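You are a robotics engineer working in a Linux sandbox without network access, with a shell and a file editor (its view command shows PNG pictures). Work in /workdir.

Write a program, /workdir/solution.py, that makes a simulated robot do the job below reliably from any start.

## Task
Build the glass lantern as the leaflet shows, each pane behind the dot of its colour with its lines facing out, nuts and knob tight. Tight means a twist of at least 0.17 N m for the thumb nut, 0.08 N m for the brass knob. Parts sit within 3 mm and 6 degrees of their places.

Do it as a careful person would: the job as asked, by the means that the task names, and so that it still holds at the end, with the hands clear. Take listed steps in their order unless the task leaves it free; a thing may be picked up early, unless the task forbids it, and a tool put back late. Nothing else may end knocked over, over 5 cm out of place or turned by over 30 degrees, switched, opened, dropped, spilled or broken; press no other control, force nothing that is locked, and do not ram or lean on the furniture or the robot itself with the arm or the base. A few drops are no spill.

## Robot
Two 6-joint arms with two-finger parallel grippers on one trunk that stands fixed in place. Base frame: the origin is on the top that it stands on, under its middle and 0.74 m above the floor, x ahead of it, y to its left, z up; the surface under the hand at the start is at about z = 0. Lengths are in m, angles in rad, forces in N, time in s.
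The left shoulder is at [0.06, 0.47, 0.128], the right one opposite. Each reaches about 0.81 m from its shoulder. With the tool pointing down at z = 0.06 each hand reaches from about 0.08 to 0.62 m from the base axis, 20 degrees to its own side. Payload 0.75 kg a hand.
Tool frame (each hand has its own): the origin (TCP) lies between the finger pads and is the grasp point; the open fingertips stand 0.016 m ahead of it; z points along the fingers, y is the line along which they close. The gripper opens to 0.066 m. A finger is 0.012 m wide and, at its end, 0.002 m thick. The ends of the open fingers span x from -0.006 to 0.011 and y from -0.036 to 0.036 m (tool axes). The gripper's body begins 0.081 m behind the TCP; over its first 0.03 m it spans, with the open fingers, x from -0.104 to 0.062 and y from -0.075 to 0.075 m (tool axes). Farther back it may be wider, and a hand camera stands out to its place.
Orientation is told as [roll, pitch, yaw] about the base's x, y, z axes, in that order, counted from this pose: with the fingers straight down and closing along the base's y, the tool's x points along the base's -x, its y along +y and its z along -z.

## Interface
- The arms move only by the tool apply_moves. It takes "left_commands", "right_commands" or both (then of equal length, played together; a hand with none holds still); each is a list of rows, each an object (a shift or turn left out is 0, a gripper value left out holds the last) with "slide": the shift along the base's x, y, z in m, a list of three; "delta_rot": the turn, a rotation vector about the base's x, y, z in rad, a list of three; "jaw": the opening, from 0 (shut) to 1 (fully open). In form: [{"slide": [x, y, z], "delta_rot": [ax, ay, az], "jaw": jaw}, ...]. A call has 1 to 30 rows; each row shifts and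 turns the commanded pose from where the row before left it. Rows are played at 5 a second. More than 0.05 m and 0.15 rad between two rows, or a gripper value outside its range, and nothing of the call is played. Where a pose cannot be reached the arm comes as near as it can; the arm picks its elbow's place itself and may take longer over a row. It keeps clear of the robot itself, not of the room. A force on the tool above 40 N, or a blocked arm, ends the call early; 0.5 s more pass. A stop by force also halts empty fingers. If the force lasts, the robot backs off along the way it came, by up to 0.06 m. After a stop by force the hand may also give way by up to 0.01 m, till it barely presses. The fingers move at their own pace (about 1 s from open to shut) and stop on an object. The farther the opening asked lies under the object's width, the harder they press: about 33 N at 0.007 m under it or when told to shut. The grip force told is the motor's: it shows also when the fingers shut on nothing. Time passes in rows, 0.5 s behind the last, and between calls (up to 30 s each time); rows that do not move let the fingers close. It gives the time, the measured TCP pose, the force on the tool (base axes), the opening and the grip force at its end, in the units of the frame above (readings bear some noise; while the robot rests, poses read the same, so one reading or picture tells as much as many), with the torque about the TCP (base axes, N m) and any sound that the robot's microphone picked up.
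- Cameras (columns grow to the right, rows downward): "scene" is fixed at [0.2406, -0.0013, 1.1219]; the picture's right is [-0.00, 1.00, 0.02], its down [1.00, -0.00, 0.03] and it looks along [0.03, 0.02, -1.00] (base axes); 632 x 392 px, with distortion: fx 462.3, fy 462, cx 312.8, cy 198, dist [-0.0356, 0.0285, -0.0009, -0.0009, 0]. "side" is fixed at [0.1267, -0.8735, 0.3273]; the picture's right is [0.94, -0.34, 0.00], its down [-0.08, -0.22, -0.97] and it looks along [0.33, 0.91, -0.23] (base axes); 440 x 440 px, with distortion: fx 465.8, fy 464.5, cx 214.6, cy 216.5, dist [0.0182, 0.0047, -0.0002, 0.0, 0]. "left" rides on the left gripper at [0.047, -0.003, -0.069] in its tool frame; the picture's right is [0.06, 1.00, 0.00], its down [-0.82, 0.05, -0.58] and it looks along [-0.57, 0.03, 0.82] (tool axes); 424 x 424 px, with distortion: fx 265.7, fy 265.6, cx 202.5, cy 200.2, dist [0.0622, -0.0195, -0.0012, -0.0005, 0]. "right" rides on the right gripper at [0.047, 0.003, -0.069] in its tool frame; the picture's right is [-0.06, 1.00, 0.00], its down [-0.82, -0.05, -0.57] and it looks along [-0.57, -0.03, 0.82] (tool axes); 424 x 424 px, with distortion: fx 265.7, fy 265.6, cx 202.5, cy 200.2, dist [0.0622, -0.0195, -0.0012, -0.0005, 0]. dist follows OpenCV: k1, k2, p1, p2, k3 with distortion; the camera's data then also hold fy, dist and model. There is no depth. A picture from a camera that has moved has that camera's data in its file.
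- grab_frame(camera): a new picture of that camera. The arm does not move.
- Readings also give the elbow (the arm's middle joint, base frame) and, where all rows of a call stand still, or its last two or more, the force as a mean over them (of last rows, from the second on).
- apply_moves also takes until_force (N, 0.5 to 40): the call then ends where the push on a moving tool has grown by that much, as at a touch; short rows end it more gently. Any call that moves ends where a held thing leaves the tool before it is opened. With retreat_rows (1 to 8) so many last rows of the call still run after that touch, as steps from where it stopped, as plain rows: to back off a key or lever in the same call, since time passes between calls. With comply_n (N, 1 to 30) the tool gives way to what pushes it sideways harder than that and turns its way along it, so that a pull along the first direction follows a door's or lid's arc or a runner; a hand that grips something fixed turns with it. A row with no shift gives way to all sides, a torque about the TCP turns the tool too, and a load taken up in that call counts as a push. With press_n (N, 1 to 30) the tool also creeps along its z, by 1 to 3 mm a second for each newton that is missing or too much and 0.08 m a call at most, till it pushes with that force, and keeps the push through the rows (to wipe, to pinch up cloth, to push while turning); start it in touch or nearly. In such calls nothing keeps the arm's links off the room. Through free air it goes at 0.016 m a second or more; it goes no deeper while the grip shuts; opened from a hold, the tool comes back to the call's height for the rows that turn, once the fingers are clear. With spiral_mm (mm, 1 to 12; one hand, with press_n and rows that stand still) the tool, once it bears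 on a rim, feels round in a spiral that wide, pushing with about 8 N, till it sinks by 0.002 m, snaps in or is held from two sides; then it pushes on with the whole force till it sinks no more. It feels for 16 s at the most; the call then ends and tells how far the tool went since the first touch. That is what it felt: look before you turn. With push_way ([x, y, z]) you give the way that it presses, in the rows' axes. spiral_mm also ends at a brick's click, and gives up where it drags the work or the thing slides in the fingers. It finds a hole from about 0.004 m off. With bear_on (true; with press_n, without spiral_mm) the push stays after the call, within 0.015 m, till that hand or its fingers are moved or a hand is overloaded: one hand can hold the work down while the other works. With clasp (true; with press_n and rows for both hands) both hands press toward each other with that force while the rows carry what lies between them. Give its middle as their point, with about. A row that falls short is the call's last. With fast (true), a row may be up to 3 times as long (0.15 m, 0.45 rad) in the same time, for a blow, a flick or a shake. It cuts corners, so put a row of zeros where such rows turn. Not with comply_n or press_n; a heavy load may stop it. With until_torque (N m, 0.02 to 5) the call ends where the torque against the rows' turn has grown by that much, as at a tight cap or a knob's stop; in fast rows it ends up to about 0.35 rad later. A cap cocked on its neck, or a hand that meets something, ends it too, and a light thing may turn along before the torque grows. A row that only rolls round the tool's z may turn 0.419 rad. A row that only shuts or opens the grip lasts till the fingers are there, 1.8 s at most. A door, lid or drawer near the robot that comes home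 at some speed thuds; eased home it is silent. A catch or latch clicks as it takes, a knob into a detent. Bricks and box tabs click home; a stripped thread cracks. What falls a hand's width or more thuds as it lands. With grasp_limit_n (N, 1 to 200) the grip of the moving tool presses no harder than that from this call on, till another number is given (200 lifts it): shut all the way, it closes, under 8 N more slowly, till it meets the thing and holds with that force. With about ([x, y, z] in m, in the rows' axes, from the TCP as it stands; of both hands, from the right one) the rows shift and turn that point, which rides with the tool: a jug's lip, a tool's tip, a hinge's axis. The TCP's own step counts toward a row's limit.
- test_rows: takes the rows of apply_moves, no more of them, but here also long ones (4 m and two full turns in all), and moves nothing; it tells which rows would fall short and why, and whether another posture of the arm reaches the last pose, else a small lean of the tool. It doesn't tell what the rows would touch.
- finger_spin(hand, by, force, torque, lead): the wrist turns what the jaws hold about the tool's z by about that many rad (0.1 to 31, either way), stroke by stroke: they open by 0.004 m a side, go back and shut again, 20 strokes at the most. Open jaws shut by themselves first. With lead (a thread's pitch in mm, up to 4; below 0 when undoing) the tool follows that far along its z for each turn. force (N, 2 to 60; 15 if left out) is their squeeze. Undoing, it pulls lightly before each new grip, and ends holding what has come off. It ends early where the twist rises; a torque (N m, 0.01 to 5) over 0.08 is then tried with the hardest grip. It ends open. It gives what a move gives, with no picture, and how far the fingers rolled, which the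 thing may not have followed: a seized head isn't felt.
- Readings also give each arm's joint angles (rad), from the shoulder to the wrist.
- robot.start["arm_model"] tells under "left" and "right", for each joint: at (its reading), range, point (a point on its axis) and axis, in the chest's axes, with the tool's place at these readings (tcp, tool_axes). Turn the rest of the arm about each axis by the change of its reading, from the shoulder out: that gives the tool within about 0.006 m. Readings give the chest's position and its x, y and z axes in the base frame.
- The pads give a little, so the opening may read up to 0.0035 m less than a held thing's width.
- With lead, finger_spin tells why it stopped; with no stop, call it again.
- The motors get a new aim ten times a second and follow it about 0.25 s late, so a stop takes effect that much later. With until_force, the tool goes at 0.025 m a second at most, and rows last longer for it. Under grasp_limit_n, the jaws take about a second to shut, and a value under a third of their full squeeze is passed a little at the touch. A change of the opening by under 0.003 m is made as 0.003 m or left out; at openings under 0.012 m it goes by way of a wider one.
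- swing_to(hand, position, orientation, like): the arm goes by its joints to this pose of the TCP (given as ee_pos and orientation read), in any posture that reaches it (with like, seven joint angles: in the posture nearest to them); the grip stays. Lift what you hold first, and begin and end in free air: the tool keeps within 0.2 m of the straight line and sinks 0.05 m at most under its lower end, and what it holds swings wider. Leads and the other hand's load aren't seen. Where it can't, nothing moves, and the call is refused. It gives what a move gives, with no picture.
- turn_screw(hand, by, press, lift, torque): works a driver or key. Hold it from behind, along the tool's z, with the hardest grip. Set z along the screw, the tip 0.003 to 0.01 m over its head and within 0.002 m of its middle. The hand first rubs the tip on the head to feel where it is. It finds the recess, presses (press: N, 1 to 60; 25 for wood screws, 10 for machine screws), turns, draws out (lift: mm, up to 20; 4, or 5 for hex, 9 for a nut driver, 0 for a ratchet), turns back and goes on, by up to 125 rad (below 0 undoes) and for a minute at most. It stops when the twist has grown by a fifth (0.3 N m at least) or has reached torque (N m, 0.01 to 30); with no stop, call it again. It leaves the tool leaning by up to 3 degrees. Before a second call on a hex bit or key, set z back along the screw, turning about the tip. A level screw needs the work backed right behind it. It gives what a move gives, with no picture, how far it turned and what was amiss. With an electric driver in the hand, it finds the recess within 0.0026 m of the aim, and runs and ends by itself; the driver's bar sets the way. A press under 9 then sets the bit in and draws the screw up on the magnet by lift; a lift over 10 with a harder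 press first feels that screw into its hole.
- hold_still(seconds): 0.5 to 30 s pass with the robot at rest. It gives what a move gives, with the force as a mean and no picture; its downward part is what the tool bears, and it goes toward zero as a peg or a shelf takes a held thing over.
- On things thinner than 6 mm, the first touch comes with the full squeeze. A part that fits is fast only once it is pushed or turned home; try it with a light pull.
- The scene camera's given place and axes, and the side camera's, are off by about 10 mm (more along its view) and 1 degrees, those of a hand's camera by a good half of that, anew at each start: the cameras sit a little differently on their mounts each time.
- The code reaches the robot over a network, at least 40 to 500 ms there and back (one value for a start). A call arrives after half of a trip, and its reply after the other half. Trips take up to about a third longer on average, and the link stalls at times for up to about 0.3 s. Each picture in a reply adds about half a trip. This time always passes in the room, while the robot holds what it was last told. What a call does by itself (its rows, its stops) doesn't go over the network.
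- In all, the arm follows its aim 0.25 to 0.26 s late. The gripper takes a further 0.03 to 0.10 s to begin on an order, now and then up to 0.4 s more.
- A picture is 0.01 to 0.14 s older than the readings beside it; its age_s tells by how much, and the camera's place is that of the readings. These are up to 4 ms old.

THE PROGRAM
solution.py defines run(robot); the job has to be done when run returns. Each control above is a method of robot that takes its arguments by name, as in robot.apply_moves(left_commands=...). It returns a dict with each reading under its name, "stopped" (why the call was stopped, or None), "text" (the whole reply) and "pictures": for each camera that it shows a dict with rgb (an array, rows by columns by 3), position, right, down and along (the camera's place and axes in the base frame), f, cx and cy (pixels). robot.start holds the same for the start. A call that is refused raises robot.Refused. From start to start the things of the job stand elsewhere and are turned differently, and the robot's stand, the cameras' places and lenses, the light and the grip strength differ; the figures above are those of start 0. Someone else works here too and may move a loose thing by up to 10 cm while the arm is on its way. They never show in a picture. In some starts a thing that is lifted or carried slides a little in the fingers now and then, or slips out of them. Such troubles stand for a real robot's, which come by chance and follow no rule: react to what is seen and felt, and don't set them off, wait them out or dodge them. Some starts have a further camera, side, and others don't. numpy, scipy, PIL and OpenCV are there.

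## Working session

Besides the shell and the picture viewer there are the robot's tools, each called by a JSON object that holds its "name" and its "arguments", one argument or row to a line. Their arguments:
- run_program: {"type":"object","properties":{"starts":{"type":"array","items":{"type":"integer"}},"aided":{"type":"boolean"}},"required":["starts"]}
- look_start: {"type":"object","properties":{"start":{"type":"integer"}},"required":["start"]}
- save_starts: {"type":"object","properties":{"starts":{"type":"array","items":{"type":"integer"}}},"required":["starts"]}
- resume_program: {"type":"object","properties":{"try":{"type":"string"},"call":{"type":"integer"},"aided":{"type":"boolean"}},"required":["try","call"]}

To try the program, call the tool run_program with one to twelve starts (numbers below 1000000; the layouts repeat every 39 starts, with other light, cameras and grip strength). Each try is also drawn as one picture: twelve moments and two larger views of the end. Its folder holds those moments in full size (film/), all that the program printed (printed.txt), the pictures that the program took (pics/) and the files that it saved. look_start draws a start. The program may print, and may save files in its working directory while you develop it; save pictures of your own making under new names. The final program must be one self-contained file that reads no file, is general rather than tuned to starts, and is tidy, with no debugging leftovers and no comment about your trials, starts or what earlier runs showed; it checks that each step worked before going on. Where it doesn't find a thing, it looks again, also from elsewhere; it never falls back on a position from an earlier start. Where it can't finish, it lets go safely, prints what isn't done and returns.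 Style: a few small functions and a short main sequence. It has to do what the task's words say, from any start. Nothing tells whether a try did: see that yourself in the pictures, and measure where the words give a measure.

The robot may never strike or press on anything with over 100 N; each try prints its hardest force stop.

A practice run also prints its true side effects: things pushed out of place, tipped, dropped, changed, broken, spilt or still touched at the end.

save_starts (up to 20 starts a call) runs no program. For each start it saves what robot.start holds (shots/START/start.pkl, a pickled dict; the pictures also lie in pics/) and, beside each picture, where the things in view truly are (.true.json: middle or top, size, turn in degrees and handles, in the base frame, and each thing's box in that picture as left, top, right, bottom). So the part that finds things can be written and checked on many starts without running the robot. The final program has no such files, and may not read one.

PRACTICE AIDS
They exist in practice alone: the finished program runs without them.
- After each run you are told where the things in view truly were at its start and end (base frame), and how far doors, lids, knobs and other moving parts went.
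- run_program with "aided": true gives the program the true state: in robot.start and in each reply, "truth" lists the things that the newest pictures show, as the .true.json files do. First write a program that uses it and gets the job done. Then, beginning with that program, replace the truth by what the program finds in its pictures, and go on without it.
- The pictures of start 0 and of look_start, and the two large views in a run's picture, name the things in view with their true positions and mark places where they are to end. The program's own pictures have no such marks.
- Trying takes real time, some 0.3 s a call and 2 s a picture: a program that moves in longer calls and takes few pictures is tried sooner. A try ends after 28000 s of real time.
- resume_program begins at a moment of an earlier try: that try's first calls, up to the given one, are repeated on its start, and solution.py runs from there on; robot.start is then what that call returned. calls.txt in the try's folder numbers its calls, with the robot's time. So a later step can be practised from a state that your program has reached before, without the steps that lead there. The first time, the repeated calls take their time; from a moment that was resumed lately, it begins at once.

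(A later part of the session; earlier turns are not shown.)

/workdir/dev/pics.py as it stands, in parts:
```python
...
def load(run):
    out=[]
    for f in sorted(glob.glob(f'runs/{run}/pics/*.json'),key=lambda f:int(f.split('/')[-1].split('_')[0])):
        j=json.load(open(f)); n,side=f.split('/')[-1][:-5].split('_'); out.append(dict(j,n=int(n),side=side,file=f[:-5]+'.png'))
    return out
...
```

View /workdir/runs/047_start248/film.png

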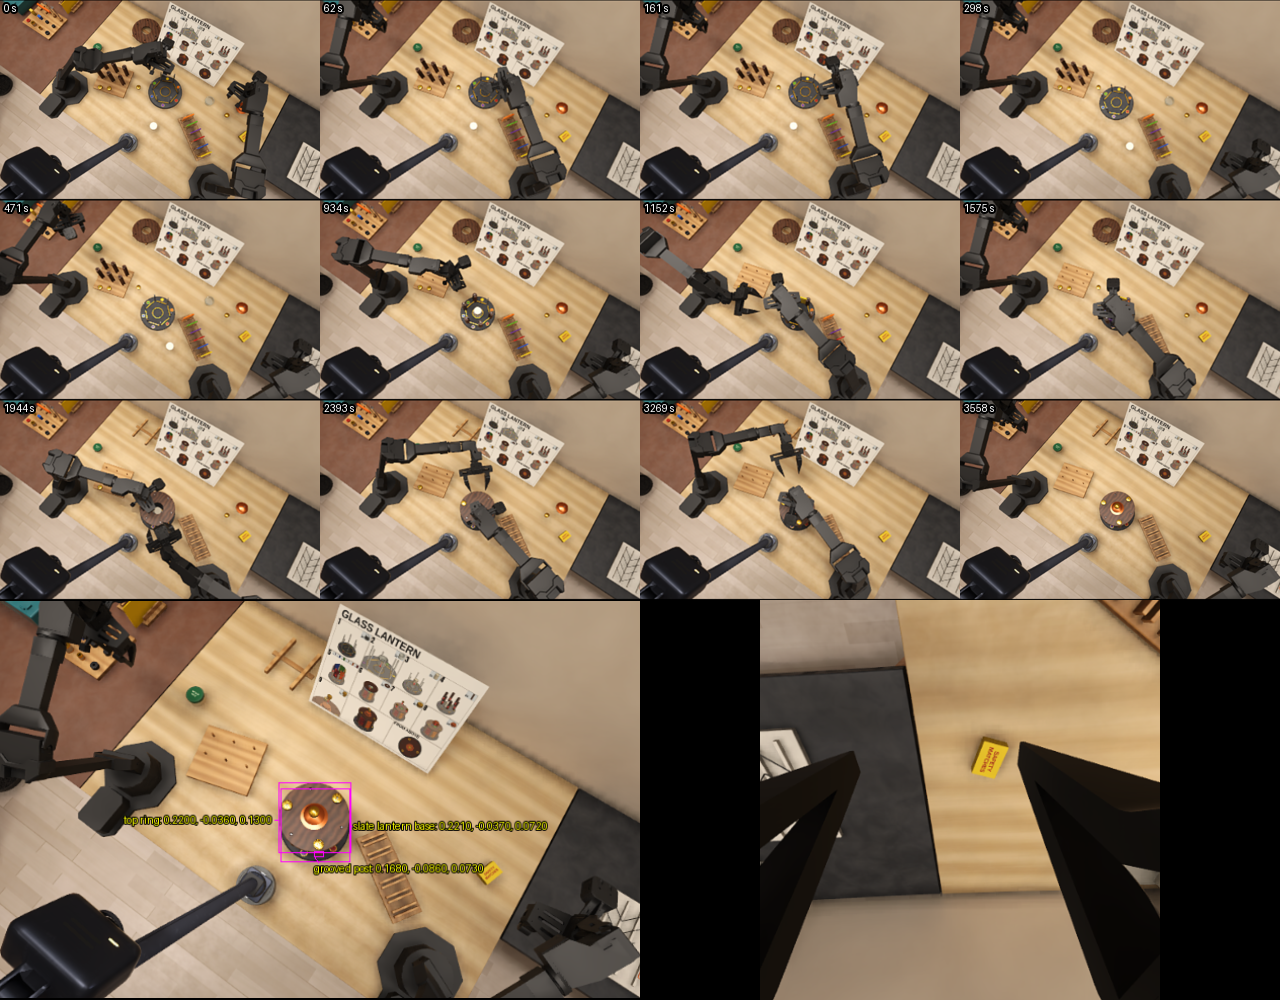

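```bash
cd /workdir && cat > tmp/a.py <<'E'
import glob,cv2,numpy as np,json
from dev.pics import load
rows=[]
for s in range(240,250):
    top=cv2.imread(sorted(glob.glob(f'runs/047_start{s}/film/*'))[-1])
    P=load(f'047_start{s}')
    side=cv2.imread(P[-1]['file'])
    a=cv2.resize(top[60:340,170:470],(321,300),interpolation=cv2.INTER_CUBIC); b=cv2.resize((255*(side/255.)**.75).astype(np.uint8),(300,300),interpolation=cv2.INTER_AREA)
    im=np.hstack([a,b]); cv2.putText(im,str(s),(4,20),0,.7,(0,255,255),2); rows.append(im)
cv2.imwrite('tmp/m.png',np.vstack([np.hstack(rows[i:i+2]) for i in range(0,10,2)]))
E
./py tmp/a.py
cat > tmp/b.py <<'E'
import numpy as np
D={
240:((.223,-.022,31),[(.224,-.094,-87),(.162,-.059,-149),(.222,.05,90),(.286,-.057,-29),(.284,.015,31),(.16,.013,152)],[(.255,-.075,31),(.285,-.022,91),(.254,.032,151),(.191,.032,-149),(.161,-.023,-89),(.193,-.077,-29)]),
241:((.197,-.024,-85),[(.203,-.096,-84),(.138,-.065,-144),(.192,.047,93),(.262,-.055,-26),(.257,.016,36),(.132,.006,156)],[(.136,-.03,-85),(.171,-.081,-26),(.232,-.076,34),(.26,-.02,94),(.224,.031,155),(.161,.026,-145)]),
242:((.209,-.029,99),[(.197,.042,100),(.22,-.099,-81),(.141,-.003,159),(.265,.017,39),(.276,-.054,-23),(.153,-.074,-140)],[(.271,-.019,99),(.232,.03,160),(.169,.019,-141),(.148,-.038,-81),(.187,-.086,-20),(.248,-.076,39)]),
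243:((.192,-.019,-94),[(.197,.052,86),(.252,-.059,-34),(.128,-.051,-152),(.132,.021,146),(.257,.013,29),(.187,-.091,-93)],[(.131,-.014,-94),(.158,-.07,-35),(.22,-.074,26),(.254,-.023,85),(.226,.033,146),(.165,.036,-154)]),
244:((.197,-.024,60),[(.268,-.025,-1),(.161,-.087,-117),(.162,.038,119),(.233,.038,62),(.232,-.087,-63),(.125,-.024,-179)],[(.25,-.056,60),(.251,.007,119),(.198,.038,180),(.144,.006,-121),(.143,-.055,-61),(.197,-.086,-1)]),
245:((.225,-.038,170),[(.295,-.051,-11),(.178,-.093,-131),(.201,.03,109),(.272,.017,50),(.249,-.105,-69),(.154,-.024,169)],[(.237,.023,170),(.178,.003,-130),(.166,-.057,-71),(.214,-.1,-10),(.272,-.077,50),(.283,-.017,110)]),
246:((.192,.003,-151),[(.193,.075,88),(.129,-.031,-153),(.19,-.069,-93),(.255,.038,32),(.131,.041,148),(.254,-.035,-31)],[(.162,.058,-151),(.13,.006,-91),(.159,-.05,-31),(.222,-.053,29),(.255,.003,90),(.224,.056,149)]),
247:((.226,-.025,139),[(.279,-.073,-41),(.158,-.049,-161),(.24,.045,75),(.294,-.003,18),(.212,-.096,-101),(.171,.021,139)],[(.268,.021,139),(.205,.033,-160),(.165,-.014,-101),(.185,-.073,-41),(.246,-.085,19),(.286,-.039,78)]),
248:((.221,-.037,-18),[(.205,.034,101),(.236,-.107,-77),(.168,-.086,-137),(.274,.012,42),(.152,-.016,167),(.289,-.059,-18)],[(.202,-.097,-18),(.263,-.083,42),(.282,-.025,102),(.24,.022,162),(.178,.009,-138),(.16,-.052,-78)]),
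249:((.227,-.045,2),[(.189,.017,123),(.265,-.106,-59),(.193,-.108,-119),(.261,.019,60),(.299,-.042,3),(.155,-.047,-176)],[(.229,-.107,2),(.282,-.074,61),(.279,-.012,122),(.225,.018,-178),(.172,-.015,-118),(.174,-.077,-58)])}
w=lambda a,p=360:(a+p/2)%p-p/2
h=lambda a:np.array([np.cos(np.radians(a)),np.sin(np.radians(a))])
for s,((x,y,a),posts,panes) in D.items():
    c=np.array([x,y]); pe=[];qe=[]
    for px,py,t in posts:
        d=np.array([px,py])-c; b=np.degrees(np.arctan2(d[1],d[0])); n=b-w(b-a,60); pe.append((np.linalg.norm(d-.0717*h(n))*1e3,abs(w(t-n))))
    for k,(px,py,t) in enumerate(panes):
        n=a-90+60*k; qe.append((np.linalg.norm(np.array([px,py])-c-.0621*h(n))*1e3,abs(w(t-n-90))))
    print(s,'posts max mm/deg',np.max(pe,0).round(1),'panes',np.max(qe,0).round(1))
E
./py tmp/b.py
```

```text
240 posts max mm/deg [0.5 2. ] panes [1.1 0. ]
241 posts max mm/deg [1.7 2. ] panes [1.8 1. ]
242 posts max mm/deg [1.1 2. ] panes [1.3 1. ]
243 posts max mm/deg [0.8 3. ] panes [1.2 1. ]
244 posts max mm/deg [1.2 3. ] panes [1.3 1. ]
245 posts max mm/deg [1.6 1. ] panes [2.3 1. ]
246 posts max mm/deg [1.2 3. ] panes [1.9 1. ]
247 posts max mm/deg [1.5 4. ] panes [2.4 1. ]
248 posts max mm/deg [1.4 5. ] panes [2.1 0. ]
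249 posts max mm/deg [1.2 2. ] panes [1. 1.]
```

View /workdir/tmp/m.png

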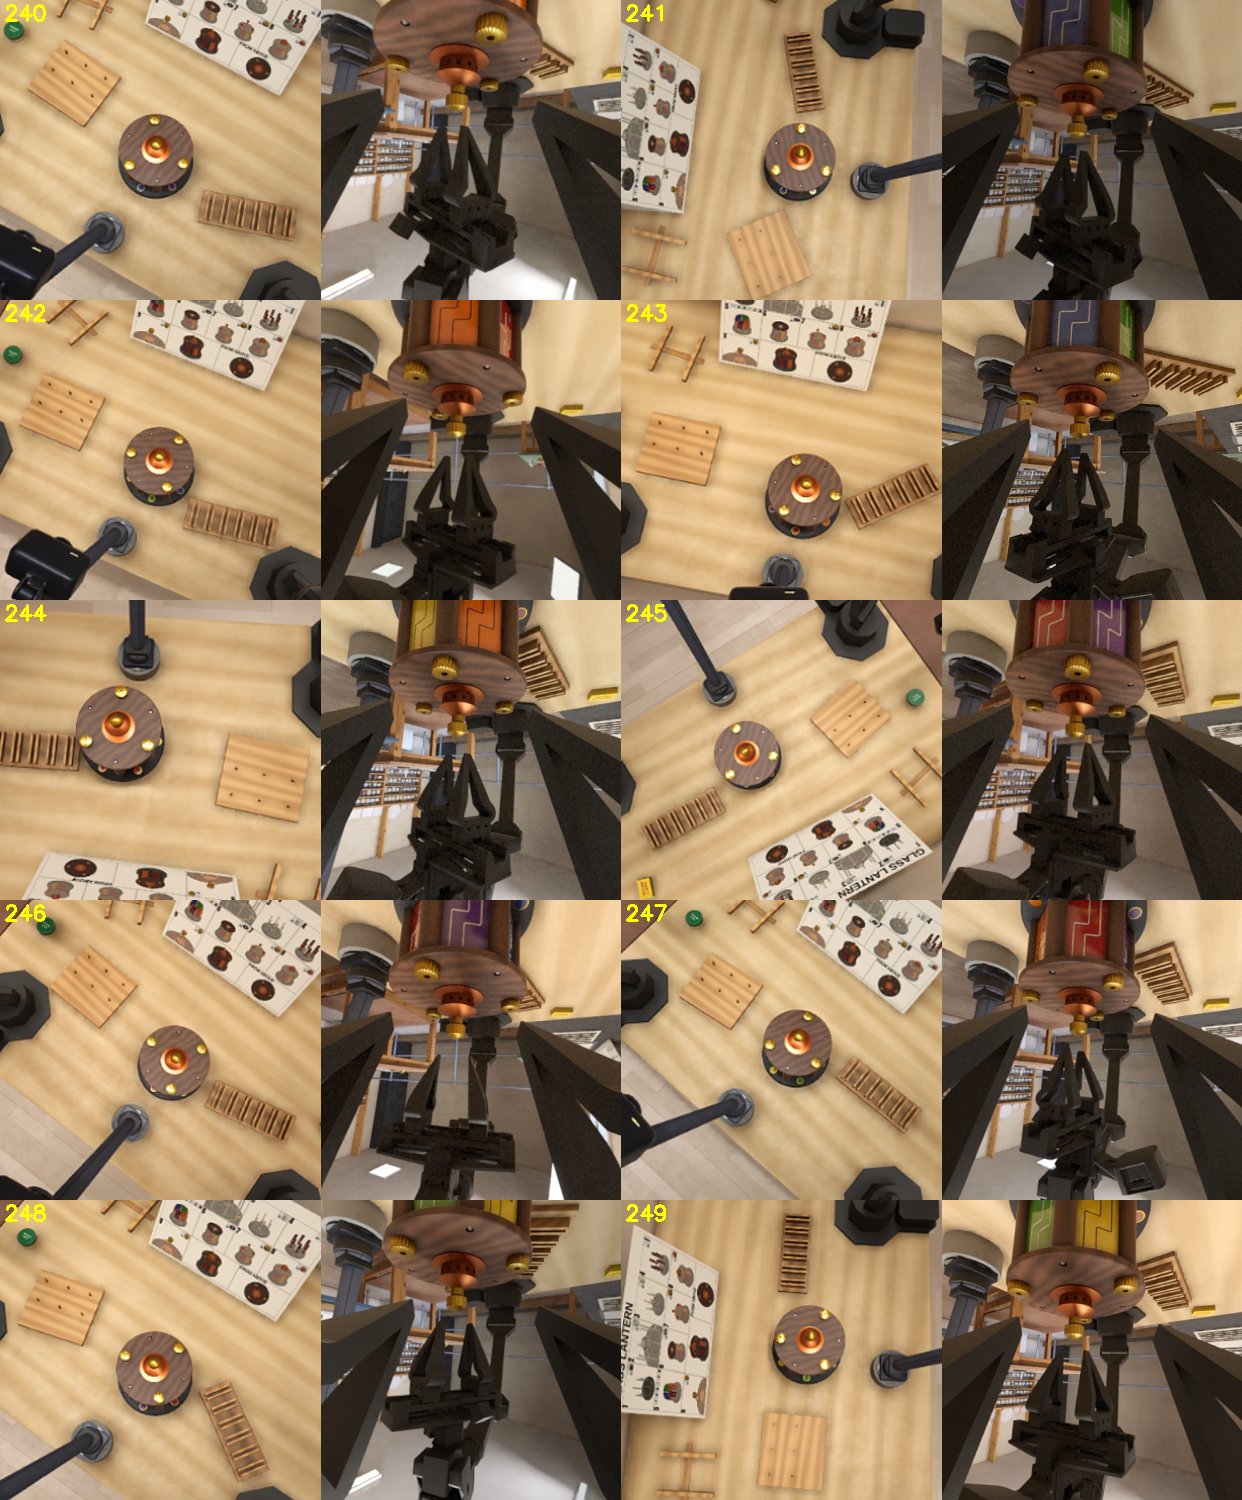

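```bash
cd /workdir && cat > tmp/a.py <<'E'
import cv2,numpy as np
from dev.pics import load
P=load('047_start248'); print(len(P),P[0]['n'],P[-1]['n'],{k:v for k,v in P[-1].items() if k not in('file',)})
# runs of consecutive pictures by one hand = surveys
run=[];out=[]
for p in P:
    if run and p['side']!=run[-1]['side']:
        if len(run)>9: print('run',run[0]['side'],run[0]['n'],run[-1]['n'],len(run))
        run=[]
    run.append(p)
L=[l.split() for l in open('runs/047_start248/calls.txt')]
print([(l[0],l[1]) for l in L if int(l[0])%100==0])
E
./py tmp/a.py; echo; grep -nE "#" solution.py | cut -c1-170; grep -nE "open\(|pickle|imwrite|truth|print\(|sleep|^import|^from" solution.py; awk 'length>135' solution.py | wc -l; python3 -m pyflakes solution.py 2>/dev/null | head; sed -n 1,22p solution.py
```

```text
730 0 2198 {'position': [0.3754, 0.1296, 0.2349], 'right': [0.7797, -0.6259, 0.0191], 'down': [-0.0472, -0.0281, 0.9985], 'along': [-0.6244, -0.7795, -0.0514], 'f': 265.7, 'cx': 202.5, 'cy': 200.2, 'fy': 265.6, 'dist': [0.0622, -0.0195, -0.0012, -0.0005, 0], 'model': 'radial', 'age_s': 0.116, 'n': 2198, 'side': 'left'}
run left 52 87 16
run right 92 159 25
run left 227 259 16
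run right 263 313 21
run left 950 992 18
run right 997 1027 16
run left 1587 1621 17
run right 1625 1659 17
[('100', '198.4'), ('200', '446.5'), ('300', '637.6'), ('400', '780.3'), ('500', '934.2'), ('600', '1088.5'), ('700', '1230.6'), ('800', '1377.1'), ('900', '1512.8'), ('1000', '1673.9'), ('1100', '1855.6'), ('1200', '2014.7'), ('1300', '2166.3'), ('1400', '2360.6'), ('1500', '2524.1'), ('1600', '2701.0'), ('1700', '2862.2'), ('1800', '3035.3'), ('1900', '3185.4'), ('2000', '3367.2'), ('2100', '3509.6')]

27:# ---------------------------------------------------------------- geometry
144:# ---------------------------------------------------------------- the arms
351:# ---------------------------------------------------------------- pictures
428:# An outline is an array with a row for each point on an edge: the point, the edge's direction, a direction
429:# across it, and whether the picture gets brighter (1) or darker (-1) that way, or may do either (0).
486:# A body is a list of parts or views that move as one, with the expected error along and about a frame's axes.
555:# ---------------------------------------------------------------- the parts
685:# ---------------------------------------------------------------- looking and calibrating
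750:# ---------------------------------------------------------------- the bench
866:# ---------------------------------------------------------------- finding things
1216:# ---------------------------------------------------------------- taking and setting down
1218:# The openings on and clear of a part, the height of the hold on it and its depth beyond the TCP, the grip force,
1219:# the number of equal turns on its seat (0 for a round part) and the play at the mouth of its guide.
1565:# ---------------------------------------------------------------- the base: finding it, and bringing it within reach
1716:# ---------------------------------------------------------------- building
1837:        if mark.kind == "cap" and share_of(found) < 0.62:  # It may hang on the knob, and has to go back to the middle.
1999:# ---------------------------------------------------------------- screwing
2001:# The twists are the wrist's readings, so they allow for its friction; the push keeps the cap from turning with the knob.
2107:# ---------------------------------------------------------------- the job
5:import collections
6:import copy
7:import functools
8:import itertools
10:import cv2
11:import numpy as np
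12:from numpy.linalg import inv, norm
13:from scipy import ndimage
14:from scipy.optimize import least_squares, linear_sum_assignment
15:from scipy.spatial import ConvexHull
16:from scipy.spatial.transform import Rotation
2173:            print("Trouble:", trouble)
2195:        print("Not done:", ", ".join(undone))
2199:        print("Not done: the hands are not parked")
0
"""Builds the glass lantern with two arms, guided by 3-D outline models fitted to the pictures.

Poses are 4 x 4 matrices in the base frame. A part's own origin is the middle of its underside.
"""
import collections
import copy
import functools
import itertools

import cv2
import numpy as np
from numpy.linalg import inv, norm
from scipy import ndimage
from scipy.optimize import least_squares, linear_sum_assignment
from scipy.spatial import ConvexHull
from scipy.spatial.transform import Rotation

X, Y, Z = np.eye(3)
DOWN = np.diag([-1.0, 1.0, -1.0])
SIXTH = np.pi / 3
```

```bash
cd /workdir && cat > tmp/a.py <<'E'
import cv2,numpy as np
from dev.pics import load
P=[p for p in load('047_start248') if 1130<p['n']<2000 and not 1586<p['n']<1660 and p['along'][2]>-.6]
print(len(P)); S=[P[int(i)] for i in np.linspace(0,len(P)-1,48)]
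ims=[]
for p in S:
    im=cv2.imread(p['file']); im=cv2.resize((255*(im[20:300,70:350]/255.)**.7).astype(np.uint8),(190,190),interpolation=cv2.INTER_AREA)[::-1,::-1].copy(); cv2.putText(im,str(p['n']),(2,14),0,.5,(0,255,255),1); ims.append(im)
cv2.imwrite('tmp/m.png',np.vstack([np.hstack(ims[i:i+8]) for i in range(0,48,8)]))
E
./py tmp/a.py
```

```text
65
```

View /workdir/tmp/m.png

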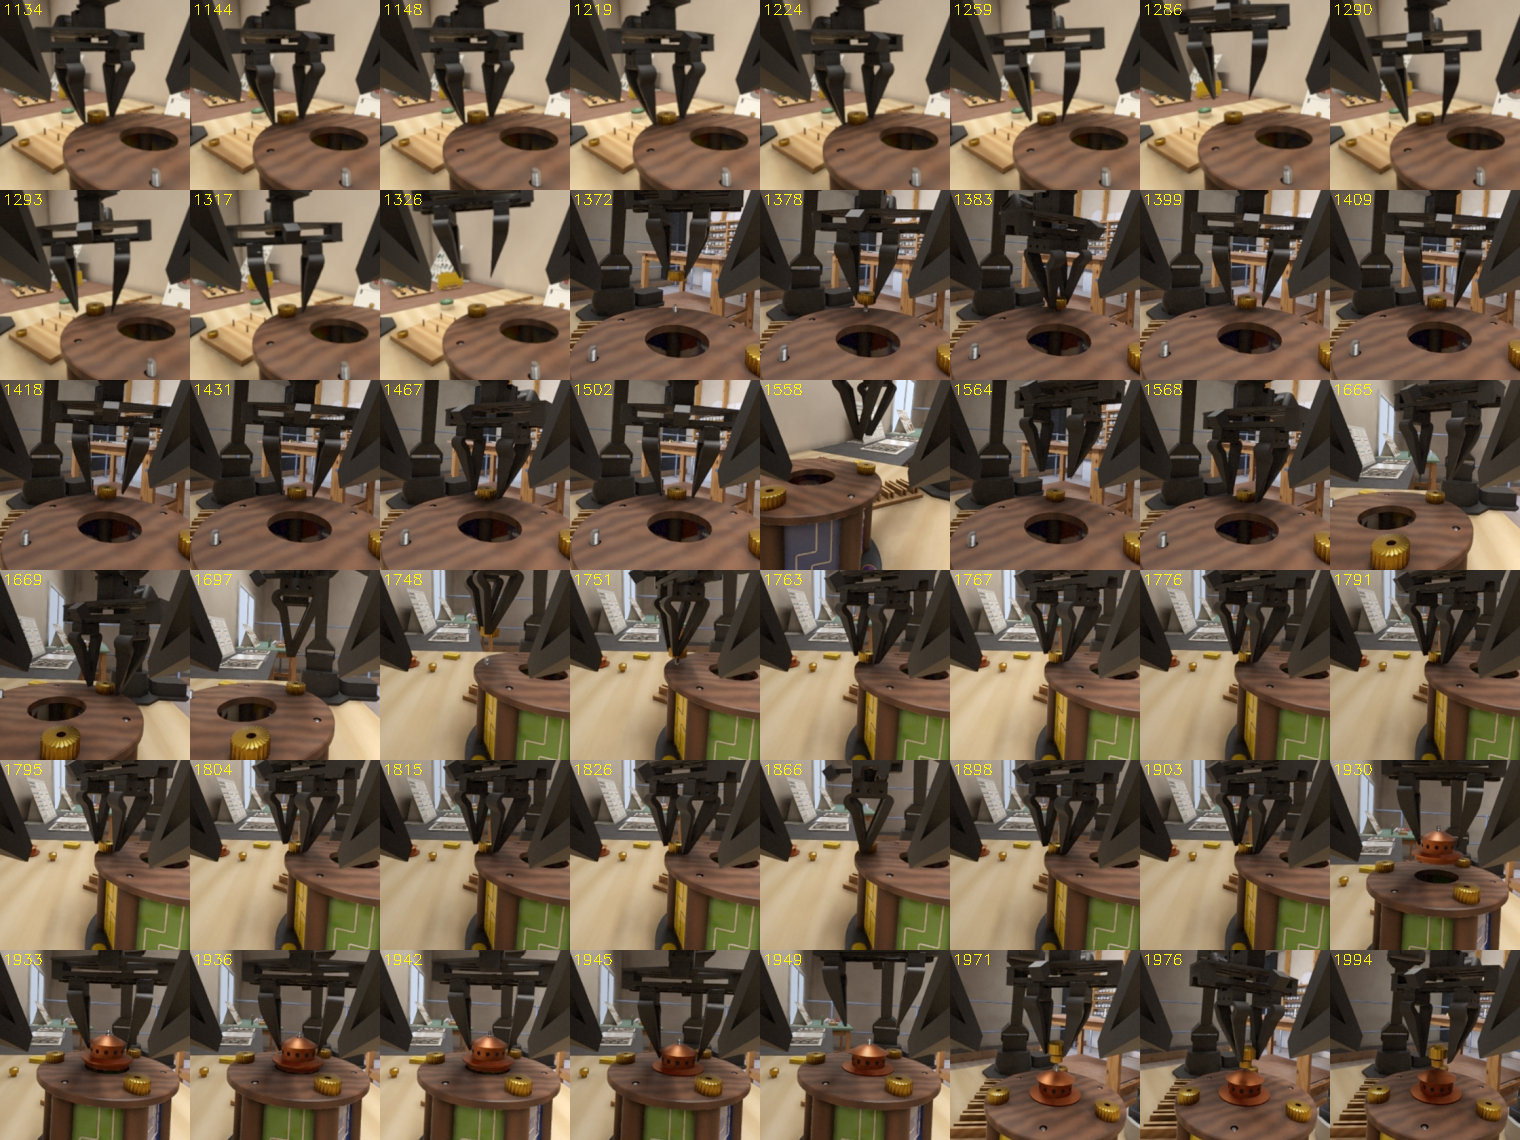

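```bash
cd /workdir; cmp solution.py runs/047_start249/solution.py && echo "solution.py is the version that was run"
```

```text
solution.py is the version that was run
```

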